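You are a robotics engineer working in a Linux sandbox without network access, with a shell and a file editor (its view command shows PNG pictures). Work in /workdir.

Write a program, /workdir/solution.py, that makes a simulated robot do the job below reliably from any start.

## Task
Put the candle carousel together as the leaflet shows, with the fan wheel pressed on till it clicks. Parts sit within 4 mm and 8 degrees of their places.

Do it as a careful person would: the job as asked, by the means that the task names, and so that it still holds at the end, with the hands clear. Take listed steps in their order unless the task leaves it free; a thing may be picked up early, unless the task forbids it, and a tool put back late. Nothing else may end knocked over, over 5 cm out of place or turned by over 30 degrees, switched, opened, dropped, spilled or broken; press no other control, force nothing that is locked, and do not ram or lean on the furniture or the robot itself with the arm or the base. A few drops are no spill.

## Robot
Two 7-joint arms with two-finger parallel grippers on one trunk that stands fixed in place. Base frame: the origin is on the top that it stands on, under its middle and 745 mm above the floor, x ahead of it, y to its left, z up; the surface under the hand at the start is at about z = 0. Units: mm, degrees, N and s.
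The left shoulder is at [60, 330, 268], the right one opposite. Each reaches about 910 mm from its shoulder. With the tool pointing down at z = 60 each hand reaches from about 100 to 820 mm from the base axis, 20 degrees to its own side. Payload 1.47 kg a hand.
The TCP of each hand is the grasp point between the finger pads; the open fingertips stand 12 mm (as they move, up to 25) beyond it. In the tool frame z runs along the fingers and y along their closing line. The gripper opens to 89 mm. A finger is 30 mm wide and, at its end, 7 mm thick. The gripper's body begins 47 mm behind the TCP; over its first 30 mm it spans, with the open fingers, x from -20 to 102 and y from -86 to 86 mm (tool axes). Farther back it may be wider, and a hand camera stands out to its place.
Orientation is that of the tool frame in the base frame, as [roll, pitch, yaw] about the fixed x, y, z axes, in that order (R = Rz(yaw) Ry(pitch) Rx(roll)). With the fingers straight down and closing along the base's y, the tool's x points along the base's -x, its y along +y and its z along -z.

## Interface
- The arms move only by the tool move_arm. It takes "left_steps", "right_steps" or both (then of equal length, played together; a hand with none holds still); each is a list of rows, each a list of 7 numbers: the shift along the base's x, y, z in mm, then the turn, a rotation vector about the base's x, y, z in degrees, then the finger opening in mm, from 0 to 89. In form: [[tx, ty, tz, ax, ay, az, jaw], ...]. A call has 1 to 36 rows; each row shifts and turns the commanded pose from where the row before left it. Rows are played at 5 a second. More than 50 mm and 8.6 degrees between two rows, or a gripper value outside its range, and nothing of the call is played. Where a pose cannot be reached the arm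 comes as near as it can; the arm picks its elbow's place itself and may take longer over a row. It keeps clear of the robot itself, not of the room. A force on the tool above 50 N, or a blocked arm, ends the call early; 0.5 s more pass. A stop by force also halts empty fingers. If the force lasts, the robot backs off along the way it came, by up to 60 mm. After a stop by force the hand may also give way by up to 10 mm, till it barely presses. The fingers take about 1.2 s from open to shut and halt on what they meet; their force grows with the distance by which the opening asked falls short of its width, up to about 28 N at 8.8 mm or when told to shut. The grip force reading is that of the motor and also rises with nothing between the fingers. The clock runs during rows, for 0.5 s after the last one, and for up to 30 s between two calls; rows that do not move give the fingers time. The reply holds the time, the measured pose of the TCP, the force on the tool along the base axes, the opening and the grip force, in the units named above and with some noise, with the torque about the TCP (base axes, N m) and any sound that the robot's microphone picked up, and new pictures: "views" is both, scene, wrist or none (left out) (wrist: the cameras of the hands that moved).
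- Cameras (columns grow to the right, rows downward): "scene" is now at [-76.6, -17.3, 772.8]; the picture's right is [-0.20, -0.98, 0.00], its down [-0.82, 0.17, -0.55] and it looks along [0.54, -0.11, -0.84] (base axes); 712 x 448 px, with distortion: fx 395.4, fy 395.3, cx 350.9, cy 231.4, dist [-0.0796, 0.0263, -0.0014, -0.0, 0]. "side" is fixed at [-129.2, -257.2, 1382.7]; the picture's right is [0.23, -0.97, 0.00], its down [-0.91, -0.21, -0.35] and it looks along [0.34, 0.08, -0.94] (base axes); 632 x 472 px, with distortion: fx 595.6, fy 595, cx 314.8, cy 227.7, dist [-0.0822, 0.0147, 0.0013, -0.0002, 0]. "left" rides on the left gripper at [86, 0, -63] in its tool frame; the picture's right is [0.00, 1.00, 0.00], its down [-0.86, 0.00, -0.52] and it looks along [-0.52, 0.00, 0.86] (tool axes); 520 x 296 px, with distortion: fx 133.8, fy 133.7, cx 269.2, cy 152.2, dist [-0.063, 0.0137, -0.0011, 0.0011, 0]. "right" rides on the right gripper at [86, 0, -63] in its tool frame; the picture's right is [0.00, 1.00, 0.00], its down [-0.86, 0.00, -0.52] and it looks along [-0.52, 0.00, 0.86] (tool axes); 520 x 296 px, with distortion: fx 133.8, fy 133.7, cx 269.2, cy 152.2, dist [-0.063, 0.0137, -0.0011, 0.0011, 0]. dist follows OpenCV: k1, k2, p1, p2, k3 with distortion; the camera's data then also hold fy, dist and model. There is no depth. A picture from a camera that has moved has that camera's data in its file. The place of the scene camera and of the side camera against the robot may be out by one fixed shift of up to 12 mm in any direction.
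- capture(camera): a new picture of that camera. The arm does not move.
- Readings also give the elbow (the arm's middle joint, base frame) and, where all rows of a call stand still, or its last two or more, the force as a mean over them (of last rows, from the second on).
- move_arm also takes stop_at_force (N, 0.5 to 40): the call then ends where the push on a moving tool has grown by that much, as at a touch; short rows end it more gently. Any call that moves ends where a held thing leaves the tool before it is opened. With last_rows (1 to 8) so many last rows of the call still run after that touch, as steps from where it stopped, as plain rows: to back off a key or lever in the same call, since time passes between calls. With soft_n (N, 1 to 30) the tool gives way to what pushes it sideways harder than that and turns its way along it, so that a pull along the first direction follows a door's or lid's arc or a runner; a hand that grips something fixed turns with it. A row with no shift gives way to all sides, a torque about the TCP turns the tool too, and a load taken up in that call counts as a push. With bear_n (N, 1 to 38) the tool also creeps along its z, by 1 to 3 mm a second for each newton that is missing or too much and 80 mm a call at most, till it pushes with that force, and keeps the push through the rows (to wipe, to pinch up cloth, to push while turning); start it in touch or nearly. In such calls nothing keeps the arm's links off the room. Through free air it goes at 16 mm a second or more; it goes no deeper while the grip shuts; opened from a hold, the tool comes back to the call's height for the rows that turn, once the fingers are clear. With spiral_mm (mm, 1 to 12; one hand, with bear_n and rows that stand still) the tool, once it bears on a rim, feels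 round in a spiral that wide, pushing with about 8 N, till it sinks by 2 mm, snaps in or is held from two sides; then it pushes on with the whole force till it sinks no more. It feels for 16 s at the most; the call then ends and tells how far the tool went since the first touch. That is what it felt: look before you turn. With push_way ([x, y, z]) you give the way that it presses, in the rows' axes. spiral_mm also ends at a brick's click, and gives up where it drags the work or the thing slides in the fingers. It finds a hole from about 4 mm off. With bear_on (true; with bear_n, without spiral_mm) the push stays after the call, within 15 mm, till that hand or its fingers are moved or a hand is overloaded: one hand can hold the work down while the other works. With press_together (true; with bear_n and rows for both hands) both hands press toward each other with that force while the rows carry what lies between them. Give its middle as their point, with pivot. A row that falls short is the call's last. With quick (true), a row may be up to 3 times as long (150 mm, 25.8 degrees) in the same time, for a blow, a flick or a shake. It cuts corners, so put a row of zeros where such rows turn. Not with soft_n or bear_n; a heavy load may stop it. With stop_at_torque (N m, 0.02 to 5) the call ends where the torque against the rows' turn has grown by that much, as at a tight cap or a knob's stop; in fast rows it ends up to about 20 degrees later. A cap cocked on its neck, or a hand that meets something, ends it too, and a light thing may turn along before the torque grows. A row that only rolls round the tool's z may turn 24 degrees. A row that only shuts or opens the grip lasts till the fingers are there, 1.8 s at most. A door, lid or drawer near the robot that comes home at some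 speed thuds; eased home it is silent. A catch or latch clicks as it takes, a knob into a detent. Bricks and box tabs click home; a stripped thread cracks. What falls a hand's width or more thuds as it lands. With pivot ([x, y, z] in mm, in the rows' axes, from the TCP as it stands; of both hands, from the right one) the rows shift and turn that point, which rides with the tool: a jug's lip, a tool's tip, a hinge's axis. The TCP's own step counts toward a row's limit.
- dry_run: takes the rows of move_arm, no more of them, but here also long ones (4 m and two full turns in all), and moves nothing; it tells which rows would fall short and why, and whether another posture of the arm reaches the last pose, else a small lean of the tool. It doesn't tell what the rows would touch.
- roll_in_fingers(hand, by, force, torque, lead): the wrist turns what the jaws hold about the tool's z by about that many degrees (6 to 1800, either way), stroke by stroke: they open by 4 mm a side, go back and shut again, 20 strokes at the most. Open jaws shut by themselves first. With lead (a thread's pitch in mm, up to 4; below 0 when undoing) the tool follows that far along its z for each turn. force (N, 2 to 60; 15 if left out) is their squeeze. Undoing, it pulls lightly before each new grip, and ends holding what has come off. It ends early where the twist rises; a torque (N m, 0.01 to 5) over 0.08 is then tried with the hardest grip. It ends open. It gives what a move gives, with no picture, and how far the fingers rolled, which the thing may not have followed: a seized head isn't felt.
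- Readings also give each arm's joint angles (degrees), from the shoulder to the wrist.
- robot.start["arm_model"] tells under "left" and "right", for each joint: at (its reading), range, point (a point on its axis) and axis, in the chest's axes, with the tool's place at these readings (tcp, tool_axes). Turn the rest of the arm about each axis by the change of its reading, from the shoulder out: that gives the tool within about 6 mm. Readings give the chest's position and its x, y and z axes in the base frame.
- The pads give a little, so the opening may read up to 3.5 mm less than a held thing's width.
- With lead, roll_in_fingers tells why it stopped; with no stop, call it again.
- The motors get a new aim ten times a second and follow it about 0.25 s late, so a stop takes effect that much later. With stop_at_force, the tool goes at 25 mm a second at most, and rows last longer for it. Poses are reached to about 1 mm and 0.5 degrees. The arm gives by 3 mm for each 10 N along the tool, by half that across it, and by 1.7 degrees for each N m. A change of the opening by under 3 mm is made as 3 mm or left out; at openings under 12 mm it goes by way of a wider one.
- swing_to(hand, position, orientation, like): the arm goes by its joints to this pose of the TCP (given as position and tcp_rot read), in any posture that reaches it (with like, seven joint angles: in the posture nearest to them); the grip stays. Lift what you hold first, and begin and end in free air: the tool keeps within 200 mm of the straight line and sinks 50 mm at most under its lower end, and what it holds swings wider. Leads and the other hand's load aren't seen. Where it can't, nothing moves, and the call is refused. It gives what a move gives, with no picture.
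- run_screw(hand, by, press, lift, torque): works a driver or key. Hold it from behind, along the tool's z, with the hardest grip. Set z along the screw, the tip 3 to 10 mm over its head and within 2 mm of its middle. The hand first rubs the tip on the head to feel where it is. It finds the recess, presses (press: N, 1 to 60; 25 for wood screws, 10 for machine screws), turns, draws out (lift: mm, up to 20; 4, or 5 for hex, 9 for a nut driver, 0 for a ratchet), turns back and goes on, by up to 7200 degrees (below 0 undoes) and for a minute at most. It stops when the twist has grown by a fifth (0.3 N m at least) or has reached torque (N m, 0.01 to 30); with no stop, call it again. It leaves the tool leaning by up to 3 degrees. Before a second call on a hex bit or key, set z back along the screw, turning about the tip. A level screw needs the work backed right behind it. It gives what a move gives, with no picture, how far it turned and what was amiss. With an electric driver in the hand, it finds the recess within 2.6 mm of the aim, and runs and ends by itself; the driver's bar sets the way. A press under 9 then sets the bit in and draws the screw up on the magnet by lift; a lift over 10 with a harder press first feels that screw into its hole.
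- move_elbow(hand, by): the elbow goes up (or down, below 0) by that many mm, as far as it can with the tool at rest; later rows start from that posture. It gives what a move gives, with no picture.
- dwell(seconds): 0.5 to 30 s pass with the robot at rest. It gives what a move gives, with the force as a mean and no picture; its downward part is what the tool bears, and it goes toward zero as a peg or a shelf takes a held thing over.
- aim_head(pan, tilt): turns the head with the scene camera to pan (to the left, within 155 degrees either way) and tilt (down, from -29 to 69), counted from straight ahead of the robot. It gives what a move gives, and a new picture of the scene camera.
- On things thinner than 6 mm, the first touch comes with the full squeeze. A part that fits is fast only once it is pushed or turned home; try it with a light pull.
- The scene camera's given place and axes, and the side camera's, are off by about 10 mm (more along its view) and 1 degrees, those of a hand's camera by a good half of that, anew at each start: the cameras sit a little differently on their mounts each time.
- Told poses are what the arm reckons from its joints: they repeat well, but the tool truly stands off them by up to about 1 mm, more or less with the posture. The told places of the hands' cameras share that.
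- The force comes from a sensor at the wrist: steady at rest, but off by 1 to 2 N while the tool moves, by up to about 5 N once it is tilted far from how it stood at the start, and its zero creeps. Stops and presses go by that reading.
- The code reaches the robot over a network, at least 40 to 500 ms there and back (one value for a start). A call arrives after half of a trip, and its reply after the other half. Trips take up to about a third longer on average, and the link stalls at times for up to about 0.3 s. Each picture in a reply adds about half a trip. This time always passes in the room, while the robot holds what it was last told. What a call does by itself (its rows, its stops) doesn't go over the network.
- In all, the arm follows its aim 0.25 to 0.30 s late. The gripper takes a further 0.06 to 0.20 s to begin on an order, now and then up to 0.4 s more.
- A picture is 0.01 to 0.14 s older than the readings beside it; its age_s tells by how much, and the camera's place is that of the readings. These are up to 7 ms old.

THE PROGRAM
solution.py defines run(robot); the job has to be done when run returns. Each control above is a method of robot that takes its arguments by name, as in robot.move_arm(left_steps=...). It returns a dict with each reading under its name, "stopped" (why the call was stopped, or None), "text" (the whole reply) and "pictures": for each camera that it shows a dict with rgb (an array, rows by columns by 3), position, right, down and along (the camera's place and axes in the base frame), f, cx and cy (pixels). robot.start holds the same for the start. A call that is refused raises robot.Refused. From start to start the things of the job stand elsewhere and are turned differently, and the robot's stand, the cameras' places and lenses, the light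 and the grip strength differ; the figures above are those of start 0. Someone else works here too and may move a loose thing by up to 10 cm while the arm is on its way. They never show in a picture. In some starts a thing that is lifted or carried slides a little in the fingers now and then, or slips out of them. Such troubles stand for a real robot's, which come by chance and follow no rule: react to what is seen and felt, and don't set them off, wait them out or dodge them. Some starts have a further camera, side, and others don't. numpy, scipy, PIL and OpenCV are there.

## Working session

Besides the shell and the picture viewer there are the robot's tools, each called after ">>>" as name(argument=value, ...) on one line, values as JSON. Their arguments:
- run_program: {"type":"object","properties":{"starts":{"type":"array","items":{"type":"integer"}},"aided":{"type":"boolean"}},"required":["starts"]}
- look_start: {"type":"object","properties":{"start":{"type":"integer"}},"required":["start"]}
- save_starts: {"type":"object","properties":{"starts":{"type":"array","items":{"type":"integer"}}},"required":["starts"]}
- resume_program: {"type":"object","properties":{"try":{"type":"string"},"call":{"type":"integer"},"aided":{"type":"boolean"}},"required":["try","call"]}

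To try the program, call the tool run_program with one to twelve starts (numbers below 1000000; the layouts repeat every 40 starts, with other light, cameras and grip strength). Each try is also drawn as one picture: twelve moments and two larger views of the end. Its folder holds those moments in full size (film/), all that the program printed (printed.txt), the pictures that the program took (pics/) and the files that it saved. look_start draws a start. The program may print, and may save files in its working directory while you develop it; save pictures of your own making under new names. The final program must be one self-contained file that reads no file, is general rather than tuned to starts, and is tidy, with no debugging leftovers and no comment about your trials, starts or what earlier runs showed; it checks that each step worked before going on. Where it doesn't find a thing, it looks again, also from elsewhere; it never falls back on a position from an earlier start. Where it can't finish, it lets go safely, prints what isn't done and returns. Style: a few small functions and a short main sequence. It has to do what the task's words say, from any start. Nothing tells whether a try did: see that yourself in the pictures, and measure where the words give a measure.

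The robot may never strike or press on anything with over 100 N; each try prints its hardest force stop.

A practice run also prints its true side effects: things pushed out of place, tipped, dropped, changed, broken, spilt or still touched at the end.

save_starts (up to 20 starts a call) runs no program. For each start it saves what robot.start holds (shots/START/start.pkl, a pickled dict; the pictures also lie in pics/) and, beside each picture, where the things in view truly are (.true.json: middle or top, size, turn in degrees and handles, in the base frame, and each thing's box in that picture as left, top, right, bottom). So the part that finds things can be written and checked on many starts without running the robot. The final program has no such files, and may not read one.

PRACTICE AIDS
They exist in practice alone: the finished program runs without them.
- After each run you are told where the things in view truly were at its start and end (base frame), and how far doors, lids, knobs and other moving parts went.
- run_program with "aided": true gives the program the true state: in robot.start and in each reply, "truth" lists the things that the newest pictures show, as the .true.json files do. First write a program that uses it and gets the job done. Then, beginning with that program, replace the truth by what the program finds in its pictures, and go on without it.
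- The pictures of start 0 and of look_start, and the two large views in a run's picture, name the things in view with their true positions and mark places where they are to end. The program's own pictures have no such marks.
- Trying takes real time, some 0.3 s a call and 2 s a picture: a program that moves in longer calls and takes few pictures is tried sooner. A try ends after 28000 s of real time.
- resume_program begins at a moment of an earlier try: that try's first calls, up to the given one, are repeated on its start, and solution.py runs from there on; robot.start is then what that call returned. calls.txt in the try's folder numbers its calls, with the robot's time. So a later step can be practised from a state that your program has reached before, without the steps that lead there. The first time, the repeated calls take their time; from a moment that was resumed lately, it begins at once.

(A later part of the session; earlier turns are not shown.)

>>> run_program(starts=[241,242,243,244,245,246,247,248,249,250])

```text
start 241: the program ran to its end; ended at 1908 s after 849 calls; force stops 0; side effects: none; picture: runs/045_start241/film.png
truly, at the start (base frame, mm): carousel base middle [270.0, -97.0, 9.0], turned -88.0 degrees; red turntable middle [558.0, 190.0, 80.0], turned -94.0 degrees; wooden fir middle [156.0, 83.0, 10.0], turned 99.0 degrees; wooden snowman middle [463.0, -26.0, 28.0], turned -64.0 degrees; wooden bell middle [302.0, 292.0, 25.0], turned -58.0 degrees; turned post middle [450.0, 175.0, 71.0], turned -90.0 degrees; red candle middle [318.0, 55.0, 41.0], turned -90.0 degrees; turned post middle [420.0, 230.0, 71.0], turned -90.0 degrees; red candle middle [318.0, 115.0, 41.0], turned -90.0 degrees; turned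 post middle [385.0, 175.0, 71.0], turned -90.0 degrees; red candle middle [318.0, 175.0, 41.0], turned -90.0 degrees; green crown piece middle [297.0, -303.0, 31.0], turned -30.0 degrees; fan vane middle [175.0, -493.0, 9.0], turned -85.0 degrees; fan vane middle [294.0, -452.0, 29.0], turned 90.0 degrees; fan vane middle [338.0, -452.0, 29.0], turned 90.0 degrees; fan vane middle [582.0, -486.0, 9.0], turned 6.0 degrees
truly, at the end (base frame, mm): carousel base middle [270.0, -97.0, 9.0], turned -88.0 degrees; red turntable middle [270.0, -97.0, 84.0], turned 153.0 degrees; wooden fir middle [287.0, -122.0, 56.0], turned -87.0 degrees; wooden snowman middle [284.0, -69.0, 53.0], turned -127.0 degrees; wooden bell middle [239.0, -98.0, 49.0], turned 136.0 degrees; turned post middle [240.0, -153.0, 68.0], turned -118.0 degrees; red candle middle [309.0, -23.0, 41.0], turned -97.0 degrees; turned post middle [236.0, -43.0, 68.0], turned 118.0 degrees; red candle middle [314.0, -167.0, 41.0], turned -93.0 degrees; turned post middle [334.0, -95.0, 68.0], turned -141.0 degrees; red candle middle [186.0, -100.0, 41.0], turned 135.0 degrees; green crown piece middle [284.0, -97.0, 123.0], turned -88.0 degrees; fan vane middle [269.0, -28.0, 181.0], turned 90.0 degrees; fan vane middle [212.0, -132.0, 181.0], turned -149.0 degrees; fan vane middle [272.0, -164.0, 181.0], turned -88.0 degrees; fan vane middle [328.0, -61.0, 181.0], turned 31.0 degrees
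The carousel is complete.
calls 849 pics 172 real 1329 cpu 149 built 19

start 242: the program ran to its end; ended at 1928 s after 907 calls; force stops 0; side effects: none; picture: runs/045_start242/film.png
truly, at the start (base frame, mm): carousel base middle [326.0, -55.0, 9.0], turned -95.0 degrees; red turntable middle [392.0, 127.0, 87.0], turned -92.0 degrees; wooden fir middle [278.0, 379.0, 11.0], turned 31.0 degrees; wooden snowman middle [494.0, -10.0, 28.0], turned -105.0 degrees; wooden bell middle [467.0, 347.0, 25.0], turned 13.0 degrees; turned post middle [425.0, 221.0, 71.0], turned -92.0 degrees; red candle middle [289.0, 105.0, 41.0], turned -92.0 degrees; turned post middle [396.0, 277.0, 71.0], turned -92.0 degrees; red candle middle [291.0, 165.0, 41.0], turned -92.0 degrees; turned post middle [360.0, 223.0, 71.0], turned -92.0 degrees; red candle middle [293.0, 225.0, 41.0], turned -92.0 degrees; green crown piece middle [347.0, -253.0, 31.0], turned -30.0 degrees; fan vane middle [221.0, -434.0, 11.0], turned -78.0 degrees; fan vane middle [323.0, -525.0, 9.0], turned -133.0 degrees; fan vane middle [441.0, -520.0, 9.0], turned -24.0 degrees; fan vane middle [432.0, -402.0, 29.0], turned 90.0 degrees
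truly, at the end (base frame, mm): carousel base middle [326.0, -56.0, 9.0], turned -95.0 degrees; red turntable middle [327.0, -56.0, 84.0], turned -91.0 degrees; wooden fir middle [342.0, -83.0, 56.0], turned 56.0 degrees; wooden snowman middle [342.0, -29.0, 53.0], turned -159.0 degrees; wooden bell middle [295.0, -55.0, 49.0], turned -161.0 degrees; turned post middle [289.0, -108.0, 68.0], turned -140.0 degrees; red candle middle [374.0, 13.0, 41.0], turned -115.0 degrees; turned post middle [299.0, 3.0, 68.0], turned -32.0 degrees; red candle middle [361.0, -131.0, 41.0], turned -104.0 degrees; turned post middle [390.0, -62.0, 68.0], turned -153.0 degrees; red candle middle [243.0, -48.0, 41.0], turned 132.0 degrees; green crown piece middle [321.0, -43.0, 123.0], turned 25.0 degrees; fan vane middle [381.0, -95.0, 181.0], turned -36.0 degrees; fan vane middle [272.0, -16.0, 181.0], turned 144.0 degrees; fan vane middle [388.0, -28.0, 181.0], turned 25.0 degrees; fan vane middle [265.0, -83.0, 181.0], turned -156.0 degrees
Trouble: the fingers missed the vane: they stood at 0 mm
The carousel is complete.
calls 907 pics 177 real 1363 cpu 157 built 19

start 243: the program ran to its end; ended at 1818 s after 862 calls; force stops 0; side effects: none; picture: runs/045_start243/film.png
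truly, at the start (base frame, mm): carousel base middle [325.0, -46.0, 9.0], turned -88.0 degrees; red turntable middle [470.0, 130.0, 87.0], turned -90.0 degrees; wooden fir middle [240.0, 108.0, 31.0], turned 169.0 degrees; wooden snowman middle [459.0, 357.0, 28.0], turned -36.0 degrees; wooden bell middle [301.0, 324.0, 25.0], turned 162.0 degrees; turned post middle [500.0, 225.0, 71.0], turned -90.0 degrees; red candle middle [368.0, 105.0, 41.0], turned -90.0 degrees; turned post middle [470.0, 280.0, 71.0], turned -90.0 degrees; red candle middle [368.0, 165.0, 41.0], turned -90.0 degrees; turned post middle [435.0, 225.0, 71.0], turned -90.0 degrees; red candle middle [368.0, 225.0, 41.0], turned -90.0 degrees; green crown piece middle [330.0, -238.0, 31.0], turned -31.0 degrees; fan vane middle [225.0, -376.0, 10.0], turned -174.0 degrees; fan vane middle [354.0, -504.0, 9.0], turned 5.0 degrees; fan vane middle [368.0, -387.0, 29.0], turned 89.0 degrees; fan vane middle [412.0, -388.0, 29.0], turned 89.0 degrees
truly, at the end (base frame, mm): carousel base middle [326.0, -46.0, 9.0], turned -88.0 degrees; red turntable middle [326.0, -46.0, 84.0], turned -87.0 degrees; wooden fir middle [343.0, -72.0, 56.0], turned 127.0 degrees; wooden snowman middle [340.0, -19.0, 53.0], turned -23.0 degrees; wooden bell middle [295.0, -48.0, 49.0], turned -81.0 degrees; turned post middle [295.0, -103.0, 68.0], turned -138.0 degrees; red candle middle [365.0, 27.0, 41.0], turned -97.0 degrees; turned post middle [292.0, 8.0, 68.0], turned -42.0 degrees; red candle middle [369.0, -117.0, 41.0], turned -99.0 degrees; turned post middle [390.0, -45.0, 68.0], turned -145.0 degrees; red candle middle [242.0, -49.0, 41.0], turned 147.0 degrees; green crown piece middle [318.0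, -34.0, 123.0], turned 32.0 degrees; fan vane middle [386.0, -78.0, 181.0], turned -28.0 degrees; fan vane middle [384.0, -11.0, 181.0], turned 32.0 degrees; fan vane middle [268.0, -82.0, 181.0], turned -148.0 degrees; fan vane middle [328.0, -115.0, 181.0], turned -88.0 degrees
Trouble: there is no room to grip the vane
Trouble: there is no room to grip the vane
Trouble: there is no room to grip the vane
The carousel is complete.
calls 862 pics 183 real 1306 cpu 165 built 19

start 244: the program ran to its end; ended at 1792 s after 836 calls; force stops 0; side effects: none; picture: runs/045_start244/film.png
truly, at the start (base frame, mm): carousel base middle [356.0, -69.0, 9.0], turned -178.0 degrees; red turntable middle [470.0, 130.0, 87.0], turned -90.0 degrees; wooden fir middle [555.0, 284.0, 31.0], turned 128.0 degrees; wooden snowman middle [251.0, 173.0, 28.0], turned 91.0 degrees; wooden bell middle [516.0, 43.0, 25.0], turned -8.0 degrees; turned post middle [500.0, 225.0, 71.0], turned -90.0 degrees; red candle middle [368.0, 105.0, 41.0], turned -90.0 degrees; turned post middle [470.0, 280.0, 71.0], turned -90.0 degrees; red candle middle [368.0, 165.0, 41.0], turned -90.0 degrees; turned post middle [435.0, 225.0, 71.0], turned -90.0 degrees; red candle middle [368.0, 225.0, 41.0], turned -90.0 degrees; green crown piece middle [347.0, -253.0, 31.0], turned -30.0 degrees; fan vane middle [251.0, -468.0, 11.0], turned 76.0 degrees; fan vane middle [344.0, -402.0, 29.0], turned 90.0 degrees; fan vane middle [225.0, -246.0, 9.0], turned 79.0 degrees; fan vane middle [377.0, -489.0, 9.0], turned 174.0 degrees
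truly, at the end (base frame, mm): carousel base middle [356.0, -69.0, 9.0], turned -178.0 degrees; red turntable middle [356.0, -69.0, 84.0], turned -58.0 degrees; wooden fir middle [383.0, -83.0, 56.0], turned 136.0 degrees; wooden snowman middle [355.0, -38.0, 53.0], turned -11.0 degrees; wooden bell middle [330.0, -85.0, 49.0], turned -20.0 degrees; turned post middle [410.0, -34.0, 68.0], turned -45.0 degrees; red candle middle [353.0, 15.0, 41.0], turned -74.0 degrees; turned post middle [299.0, -39.0, 68.0], turned 115.0 degrees; red candle middle [430.0, -107.0, 41.0], turned -58.0 degrees; turned post middle [358.0, -133.0, 68.0], turned -179.0 degrees; red candle middle [286.0, -113.0, 41.0], turned 137.0 degrees; green crown piece middle [344.0, -62.0, 123.0], turned 62.0 degrees; fan vane middle [392.0, -126.0, 181.0], turned -58.0 degrees; fan vane middle [288.0, -71.0, 181.0], turned -178.0 degrees; fan vane middle [324.0, -129.0, 181.0], turned -118.0 degrees; fan vane middle [388.0, -8.0, 181.0], turned 62.0 degrees
Trouble: the other hand cannot take the vane
The carousel is complete.
calls 836 pics 173 real 1281 cpu 163 built 19

start 245: the program ran to its end; ended at 1824 s after 835 calls; force stops 0; side effects: none; picture: runs/045_start245/film.png
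truly, at the start (base frame, mm): carousel base middle [318.0, -107.0, 9.0], turned -93.0 degrees; red turntable middle [189.0, 111.0, 77.0], turned -1.0 degrees; wooden fir middle [352.0, 296.0, 31.0], turned 152.0 degrees; wooden snowman middle [546.0, 249.0, 11.0], turned -58.0 degrees; wooden bell middle [401.0, 282.0, 25.0], turned -44.0 degrees; turned post middle [450.0, 175.0, 71.0], turned -90.0 degrees; red candle middle [318.0, 55.0, 41.0], turned -90.0 degrees; turned post middle [420.0, 230.0, 71.0], turned -90.0 degrees; red candle middle [318.0, 115.0, 41.0], turned -90.0 degrees; turned post middle [385.0, 175.0, 71.0], turned -90.0 degrees; red candle middle [318.0, 175.0, 41.0], turned -90.0 degrees; green crown piece middle [297.0, -303.0, 31.0], turned -30.0 degrees; fan vane middle [250.0, -452.0, 29.0], turned 90.0 degrees; fan vane middle [172.0, -451.0, 9.0], turned 76.0 degrees; fan vane middle [333.0, -474.0, 30.0], turned -74.0 degrees; fan vane middle [228.0, -568.0, 9.0], turned -47.0 degrees
truly, at the end (base frame, mm): carousel base middle [318.0, -107.0, 9.0], turned -93.0 degrees; red turntable middle [318.0, -107.0, 84.0], turned 32.0 degrees; wooden fir middle [334.0, -133.0, 56.0], turned 24.0 degrees; wooden snowman middle [332.0, -80.0, 53.0], turned -14.0 degrees; wooden bell middle [287.0, -108.0, 49.0], turned 95.0 degrees; turned post middle [283.0, -161.0, 68.0], turned -141.0 degrees; red candle middle [363.0, -38.0, 41.0], turned -108.0 degrees; turned post middle [288.0, -51.0, 68.0], turned 10.0 degrees; red candle middle [356.0, -181.0, 41.0], turned -87.0 degrees; turned post middle [382.0, -111.0, 68.0], turned -147.0 degrees; red candle middle [235.0, -104.0, 41.0], turned 136.0 degrees; green crown piece middle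 [312.0, -95.0, 123.0], turned 27.0 degrees; fan vane middle [257.0, -137.0, 181.0], turned -154.0 degrees; fan vane middle [322.0, -40.0, 181.0], turned 86.0 degrees; fan vane middle [261.0, -70.0, 181.0], turned 146.0 degrees; fan vane middle [375.0, -145.0, 181.0], turned -33.0 degrees
The carousel is complete.
calls 835 pics 171 real 1321 cpu 142 built 19

start 246: the program ran to its end; ended at 1738 s after 798 calls; force stops 0; side effects: none; picture: runs/045_start246/film.png
truly, at the start (base frame, mm): carousel base middle [299.0, -57.0, 9.0], turned 87.0 degrees; red turntable middle [470.0, 130.0, 87.0], turned -90.0 degrees; wooden fir middle [451.0, 42.0, 31.0], turned 45.0 degrees; wooden snowman middle [247.0, 179.0, 28.0], turned -49.0 degrees; wooden bell middle [453.0, 376.0, 25.0], turned -31.0 degrees; turned post middle [500.0, 225.0, 71.0], turned -90.0 degrees; red candle middle [368.0, 105.0, 41.0], turned -90.0 degrees; turned post middle [470.0, 280.0, 71.0], turned -90.0 degrees; red candle middle [368.0, 165.0, 41.0], turned -90.0 degrees; turned post middle [435.0, 225.0, 71.0], turned -90.0 degrees; red candle middle [368.0, 225.0, 41.0], turned -90.0 degrees; green crown piece middle [347.0, -253.0, 31.0], turned -30.0 degrees; fan vane middle [452.0, -515.0, 9.0], turned 174.0 degrees; fan vane middle [213.0, -441.0, 9.0], turned 108.0 degrees; fan vane middle [388.0, -402.0, 29.0], turned 90.0 degrees; fan vane middle [432.0, -402.0, 29.0], turned 90.0 degrees
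truly, at the end (base frame, mm): carousel base middle [299.0, -57.0, 9.0], turned 87.0 degrees; red turntable middle [299.0, -57.0, 84.0], turned -154.0 degrees; wooden fir middle [330.0, -59.0, 56.0], turned 162.0 degrees; wooden snowman middle [286.0, -29.0, 53.0], turned 26.0 degrees; wooden bell middle [282.0, -83.0, 49.0], turned -180.0 degrees; turned post middle [334.0, -3.0, 68.0], turned -20.0 degrees; red candle middle [382.0, -62.0, 41.0], turned -167.0 degrees; turned post middle [235.0, -53.0, 68.0], turned 122.0 degrees; red candle middle [261.0, 17.0, 41.0], turned -37.0 degrees; turned post middle [328.0, -114.0, 68.0], turned -179.0 degrees; red candle middle [253.0, -127.0, 41.0], turned -178.0 degrees; green crown piece middle [285.0, -57.0, 123.0], turned 87.0 degrees; fan vane middle [243.0, -20.0, 181.0], turned 146.0 degrees; fan vane middle [304.0, 11.0, 181.0], turned 86.0 degrees; fan vane middle [238.0, -87.0, 181.0], turned -154.0 degrees; fan vane middle [295.0, -125.0, 181.0], turned -94.0 degrees
Trouble: the vane is not where it was
The carousel is complete.
calls 798 pics 167 real 1248 cpu 152 built 19

start 247: the program ran to its end; ended at 1568 s after 802 calls; force stops 0; side effects: none; picture: runs/045_start247/film.png
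truly, at the start (base frame, mm): carousel base middle [298.0, -98.0, 9.0], turned -91.0 degrees; red turntable middle [420.0, 80.0, 87.0], turned -90.0 degrees; wooden fir middle [164.0, 2.0, 31.0], turned -103.0 degrees; wooden snowman middle [212.0, 111.0, 28.0], turned 31.0 degrees; wooden bell middle [403.0, 307.0, 25.0], turned 178.0 degrees; turned post middle [450.0, 175.0, 71.0], turned -90.0 degrees; red candle middle [318.0, 55.0, 41.0], turned -90.0 degrees; turned post middle [420.0, 230.0, 71.0], turned -90.0 degrees; red candle middle [318.0, 115.0, 41.0], turned -90.0 degrees; turned post middle [385.0, 175.0, 71.0], turned -90.0 degrees; red candle middle [318.0, 175.0, 41.0], turned -90.0 degrees; green crown piece middle [285.0, -303.0, 31.0], turned -30.0 degrees; fan vane middle [176.0, -534.0, 11.0], turned -15.0 degrees; fan vane middle [310.0, -579.0, 9.0], turned -74.0 degrees; fan vane middle [326.0, -452.0, 29.0], turned 90.0 degrees; fan vane middle [559.0, -437.0, 9.0], turned 44.0 degrees
truly, at the end (base frame, mm): carousel base middle [298.0, -98.0, 9.0], turned -91.0 degrees; red turntable middle [298.0, -98.0, 84.0], turned -93.0 degrees; wooden fir middle [312.0, -125.0, 56.0], turned -98.0 degrees; wooden snowman middle [315.0, -72.0, 53.0], turned -86.0 degrees; wooden bell middle [267.0, -97.0, 49.0], turned -20.0 degrees; turned post middle [265.0, -153.0, 68.0], turned -142.0 degrees; red candle middle [341.0, -27.0, 41.0], turned -103.0 degrees; turned post middle [267.0, -42.0, 68.0], turned 69.0 degrees; red candle middle [338.0, -171.0, 41.0], turned -94.0 degrees; turned post middle [362.0, -99.0, 68.0], turned -150.0 degrees; red candle middle [215.0, -97.0, 41.0], turned 128.0 degrees; green crown piece middle [291.0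, -86.0, 123.0], turned 29.0 degrees; fan vane middle [239.0, -64.0, 181.0], turned 150.0 degrees; fan vane middle [357.0, -64.0, 181.0], turned 30.0 degrees; fan vane middle [239.0, -132.0, 181.0], turned -150.0 degrees; fan vane middle [298.0, -30.0, 181.0], turned 90.0 degrees
The carousel is complete.
calls 802 pics 164 real 1188 cpu 142 built 19

start 248: the program ran to its end; ended at 1677 s after 805 calls; force stops 0; side effects: none; picture: runs/045_start248/film.png
truly, at the start (base frame, mm): carousel base middle [295.0, -110.0, 9.0], turned -90.0 degrees; red turntable middle [404.0, 85.0, 87.0], turned -90.0 degrees; wooden fir middle [426.0, -36.0, 31.0], turned 95.0 degrees; wooden snowman middle [243.0, 310.0, 28.0], turned -110.0 degrees; wooden bell middle [329.0, 302.0, 25.0], turned 163.0 degrees; turned post middle [433.0, 180.0, 71.0], turned -90.0 degrees; red candle middle [302.0, 60.0, 41.0], turned -90.0 degrees; turned post middle [403.0, 235.0, 71.0], turned -90.0 degrees; red candle middle [302.0, 120.0, 41.0], turned -90.0 degrees; turned post middle [368.0, 180.0, 71.0], turned -90.0 degrees; red candle middle [301.0, 180.0, 41.0], turned -90.0 degrees; green crown piece middle [267.0, -289.0, 31.0], turned -31.0 degrees; fan vane middle [161.0, -435.0, 15.0], turned -7.0 degrees; fan vane middle [346.0, -578.0, 9.0], turned -113.0 degrees; fan vane middle [306.0, -439.0, 29.0], turned 89.0 degrees; fan vane middle [350.0, -439.0, 29.0], turned 89.0 degrees
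truly, at the end (base frame, mm): carousel base middle [295.0, -110.0, 9.0], turned -90.0 degrees; red turntable middle [295.0, -110.0, 84.0], turned -89.0 degrees; wooden fir middle [311.0, -136.0, 56.0], turned 155.0 degrees; wooden snowman middle [310.0, -83.0, 53.0], turned -59.0 degrees; wooden bell middle [264.0, -111.0, 49.0], turned -29.0 degrees; turned post middle [359.0, -110.0, 68.0], turned -73.0 degrees; red candle middle [337.0, -182.0, 41.0], turned -87.0 degrees; turned post middle [263.0, -55.0, 68.0], turned 79.0 degrees; red candle middle [336.0, -38.0, 41.0], turned -98.0 degrees; turned post middle [263.0, -166.0, 68.0], turned 159.0 degrees; red candle middle [212.0, -110.0, 41.0], turned 141.0 degrees; green crown piece middle [310.0, -110.0, 123.0], turned -90.0 degrees; fan vane middle [296.0, -42.0, 181.0], turned 90.0 degrees; fan vane middle [354.0, -144.0, 181.0], turned -30.0 degrees; fan vane middle [237.0, -144.0, 181.0], turned -150.0 degrees; fan vane middle [295.0, -178.0, 181.0], turned -90.0 degrees
Trouble: the vane is not where it was
The carousel is complete.
calls 805 pics 166 real 1256 cpu 140 built 19

start 249: the program ran to its end; ended at 1721 s after 823 calls; force stops 0; side effects: none; picture: runs/045_start249/film.png
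truly, at the start (base frame, mm): carousel base middle [281.0, -63.0, 9.0], turned -94.0 degrees; red turntable middle [525.0, 260.0, 80.0], turned -166.0 degrees; wooden fir middle [202.0, 345.0, 31.0], turned -77.0 degrees; wooden snowman middle [143.0, 133.0, 28.0], turned 92.0 degrees; wooden bell middle [124.0, 176.0, 25.0], turned 86.0 degrees; turned post middle [400.0, 225.0, 71.0], turned -90.0 degrees; red candle middle [268.0, 105.0, 41.0], turned -90.0 degrees; turned post middle [370.0, 280.0, 71.0], turned -90.0 degrees; red candle middle [268.0, 165.0, 41.0], turned -90.0 degrees; turned post middle [335.0, 225.0, 71.0], turned -90.0 degrees; red candle middle [268.0, 225.0, 41.0], turned -90.0 degrees; green crown piece middle [247.0, -253.0, 31.0], turned -30.0 degrees; fan vane middle [200.0, -402.0, 29.0], turned 90.0 degrees; fan vane middle [128.0, -459.0, 9.0], turned 79.0 degrees; fan vane middle [288.0, -402.0, 29.0], turned 90.0 degrees; fan vane middle [285.0, -528.0, 9.0], turned -118.0 degrees
truly, at the end (base frame, mm): carousel base middle [281.0, -63.0, 9.0], turned -94.0 degrees; red turntable middle [281.0, -63.0, 84.0], turned 146.0 degrees; wooden fir middle [295.0, -91.0, 56.0], turned -154.0 degrees; wooden snowman middle [299.0, -37.0, 53.0], turned 100.0 degrees; wooden bell middle [251.0, -61.0, 49.0], turned -10.0 degrees; turned post middle [245.0, -116.0, 68.0], turned -154.0 degrees; red candle middle [328.0, 6.0, 41.0], turned -109.0 degrees; turned post middle [254.0, -5.0, 68.0], turned -44.0 degrees; red candle middle [317.0, -138.0, 41.0], turned -106.0 degrees; turned post middle [345.0, -68.0, 68.0], turned -155.0 degrees; red candle middle [198.0, -57.0, 41.0], turned 125.0 degrees; green crown piece middle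 [296.0, -64.0, 123.0], turned -95.0 degrees; fan vane middle [277.0, -131.0, 181.0], turned -93.0 degrees; fan vane middle [287.0, 5.0, 181.0], turned 86.0 degrees; fan vane middle [221.0, -93.0, 181.0], turned -154.0 degrees; fan vane middle [338.0, -100.0, 181.0], turned -34.0 degrees
Trouble: the vane slipped out
The carousel is complete.
calls 823 pics 170 real 1291 cpu 148 built 19

start 250: the program ran to its end; ended at 2065 s after 956 calls; force stops 0; side effects: none; picture: runs/045_start250/film.png
truly, at the start (base frame, mm): carousel base middle [345.0, -60.0, 9.0], turned -90.0 degrees; red turntable middle [470.0, 130.0, 87.0], turned -90.0 degrees; wooden fir middle [212.0, -64.0, 31.0], turned -88.0 degrees; wooden snowman middle [258.0, 267.0, 28.0], turned -46.0 degrees; wooden bell middle [394.0, 351.0, 25.0], turned 22.0 degrees; turned post middle [500.0, 225.0, 71.0], turned -90.0 degrees; red candle middle [368.0, 105.0, 41.0], turned -90.0 degrees; turned post middle [470.0, 280.0, 71.0], turned -90.0 degrees; red candle middle [368.0, 165.0, 41.0], turned -90.0 degrees; turned post middle [435.0, 225.0, 71.0], turned -90.0 degrees; red candle middle [368.0, 225.0, 41.0], turned -90.0 degrees; green crown piece middle [347.0, -253.0, 31.0], turned -30.0 degrees; fan vane middle [300.0, -402.0, 29.0], turned 90.0 degrees; fan vane middle [344.0, -402.0, 29.0], turned 90.0 degrees; fan vane middle [258.0, -493.0, 9.0], turned 165.0 degrees; fan vane middle [434.0, -429.0, 17.0], turned -8.0 degrees
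truly, at the end (base frame, mm): carousel base middle [345.0, -60.0, 9.0], turned -90.0 degrees; red turntable middle [345.0, -60.0, 84.0], turned -89.0 degrees; wooden fir middle [361.0, -87.0, 56.0], turned -49.0 degrees; wooden snowman middle [360.0, -34.0, 53.0], turned 7.0 degrees; wooden bell middle [315.0, -61.0, 49.0], turned -173.0 degrees; turned post middle [313.0, -116.0, 68.0], turned -147.0 degrees; red candle middle [387.0, 12.0, 41.0], turned -101.0 degrees; turned post middle [313.0, -5.0, 68.0], turned 6.0 degrees; red candle middle [386.0, -132.0, 41.0], turned -98.0 degrees; turned post middle [409.0, -60.0, 68.0], turned -140.0 degrees; red candle middle [262.0, -60.0, 41.0], turned 142.0 degrees; green crown piece middle [338.0, -48.0, 123.0], turned 30.0 degrees; fan vane middle [346.0, -128.0, 181.0], turned -90.0 degrees; fan vane middle [286.0, -94.0, 181.0], turned -150.0 degrees; fan vane middle [345.0, 7.0, 181.0], turned 90.0 degrees; fan vane middle [404.0, -94.0, 181.0], turned -30.0 degrees
Trouble: there is no room to grip the vane
Trouble: there is no room to grip the vane
Trouble: the vane is upside down
Trouble: the other hand cannot take the vane
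The carousel is complete.
calls 956 pics 186 real 1466 cpu 165 built 19
```

```bash
cd /workdir; cp -r src v/src_045; grep -H "leant\|thud" runs/045_*/trace.txt | cut -c1-120; for d in runs/045_*; do echo -n "${d: -3}: "; grep "fit look_over" $d/trace.txt | awk '{printf "%s ",$NF}'; echo " after: $(awk '/ look_over $/{f=1} f' $d/trace.txt | grep -c ' mount ')  cleared: $(awk '/ clear_ground $/{f=1} / mount vane/{f=0} f' $d/trace.txt | grep -c ' pick_up ')"; done; grep -B12 "fingers missed" runs/045_start242/trace.txt | cut -c1-190 | head -14; grep -h "shove\|  push" runs/045_start2{43,50}/trace.txt | cut -c1-150
```

```text
241: 0.54 0.51 0.59 0.58 0.57 0.53  after: 0  cleared: 0
242: 0.52 0.54 0.66 0.66 0.61 0.48  after: 0  cleared: 0
243: 0.54 0.58 0.48 0.60 0.63 0.57  after: 0  cleared: 0
244: 0.53 0.55 0.57 0.48 0.58 0.55  after: 0  cleared: 0
245: 0.51 0.57 0.53 0.57 0.57 0.51  after: 0  cleared: 0
246: 0.55 0.54 0.55 0.58 0.66 0.62  after: 0  cleared: 0
247: 0.54 0.56 0.55 0.53 0.52 0.52  after: 0  cleared: 0
248: 0.49 0.54 0.57 0.45 0.65 0.54  after: 0  cleared: 0
249: 0.46 0.54 0.48 0.62 0.68 0.60  after: 0  cleared: 0
250: 0.53 0.56 0.51 0.59 0.67 0.61  after: 0  cleared: 0
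 590  937     look_closer vane[ 197.4 -391.4    9.7  -88.6   -2.   -78.3] s0.67
 596  944       picture 126 R [ 236.  -441.7  122.2  179.9   30.2  -20.9] 
 599  946       picture 127 R [ 250.8 -382.8  163.8  180.    30.    59.3] 
 599  947       levelled vane[ 205.2 -390.9    0.6  -42.3   -3.8  -77.5] s0.56 -> vane[ 205.2 -390.9    0.6  -42.3   -3.8  -77.5] s0.56
 599  947      -> vane[ 205.2 -390.9    0.6  -42.3   -3.8  -77.5] s0.56
 599  947    -> vane[ 205.2 -390.9    0.6  -42.3   -3.8  -77.5] s0.56
 599  947   is_seated vane[ 205.2 -390.9    0.6  -42.3   -3.8  -77.5] s0.56 -> False
 599  947   pick_up vane[ 205.2 -390.9    0.6  -42.3   -3.8  -77.5] s0.56 vane
 599  948     plan_pick vane[ 205.2 -390.9    0.6  -42.3   -3.8  -77.5] s0.56 vane -> cost 6.2 w10 tip[12.   0.  13.8] z[ 0.  0. -1.] lean 31 R
 599  948     take R vane[ 205.2 -390.9    0.6  -42.3   -3.8  -77.5] s0.56 cost 6.2 w10 tip[12.   0.  13.8] z[ 0.  0. -1.] lean 31
 603  952       picture 128 R [ 249.6 -388.    68.9 -149.6    3.7  102.7] 
 603  952       fit take [ 0.2 -2.5 -0.  -0.  -0.   0.3] 0.34
 608  957       !! take the fingers missed the vane: they stood at 0 mm
 608  957     shove vane[ 205.2 -390.9    0.6  -42.3   -3.8  -77.5] s0.56
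 526  816     shove vane[ 273.6 -364.5   10.2  -30.9   12.6 -174. ] s0.81
 530  824       push R vane[ 273.6 -364.5   10.2  -30.9   12.6 -174. ] s0.81 [ 208.  -349.9   43.6  156.4    0.5  -91.2]
 712 1094     shove vane[ 260.5 -363.6   10.3  -23.    13.  -131.4] s0.81
 716 1101       push R vane[ 260.5 -363.6   10.3  -23.    13.  -131.4] s0.81 [ 259.4 -360.8   45.1 -160.6   21.6   92.6]
 726 1114     shove vane[ 222.4 -358.9    1.   -34.5    6.  -113.1] s0.76
 729 1122       push R vane[ 222.4 -358.9    1.   -34.5    6.  -113.1] s0.76 [ 231.5 -363.8   50.7 -152.9  -10.4  131.4]
 862 1306 cpu {'travel': 13, 'examine': 27, 'find_furniture': 10, 'calibrate': 4, 'find': 36, 'find_parts': 32, 'survey': 42, 'close_ups': 13, 'levell
 649  999     shove vane[ 385.1 -435.    11.8  -76.4   -4.3   -7.2] s0.74
 652 1006       push R vane[ 385.1 -435.    11.8  -76.4   -4.3   -7.2] s0.74 [ 364.4 -453.3   35.3  172.2  -12.5 -179.2]
 763 1176     shove vane[ 414.8 -435.4   12.6  -78.2   -3.7   -7.2] s0.78
 766 1181       push R vane[ 414.8 -435.4   12.6  -78.2   -3.7   -7.2] s0.78 [ 389.9 -402.9   49.7 -155.9   -2.4   -0.6]
 956 1466 cpu {'travel': 19, 'examine': 22, 'find_furniture': 11, 'calibrate': 4, 'find': 27, 'find_parts': 26, 'survey': 42, 'close_ups': 14, 'levell
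```

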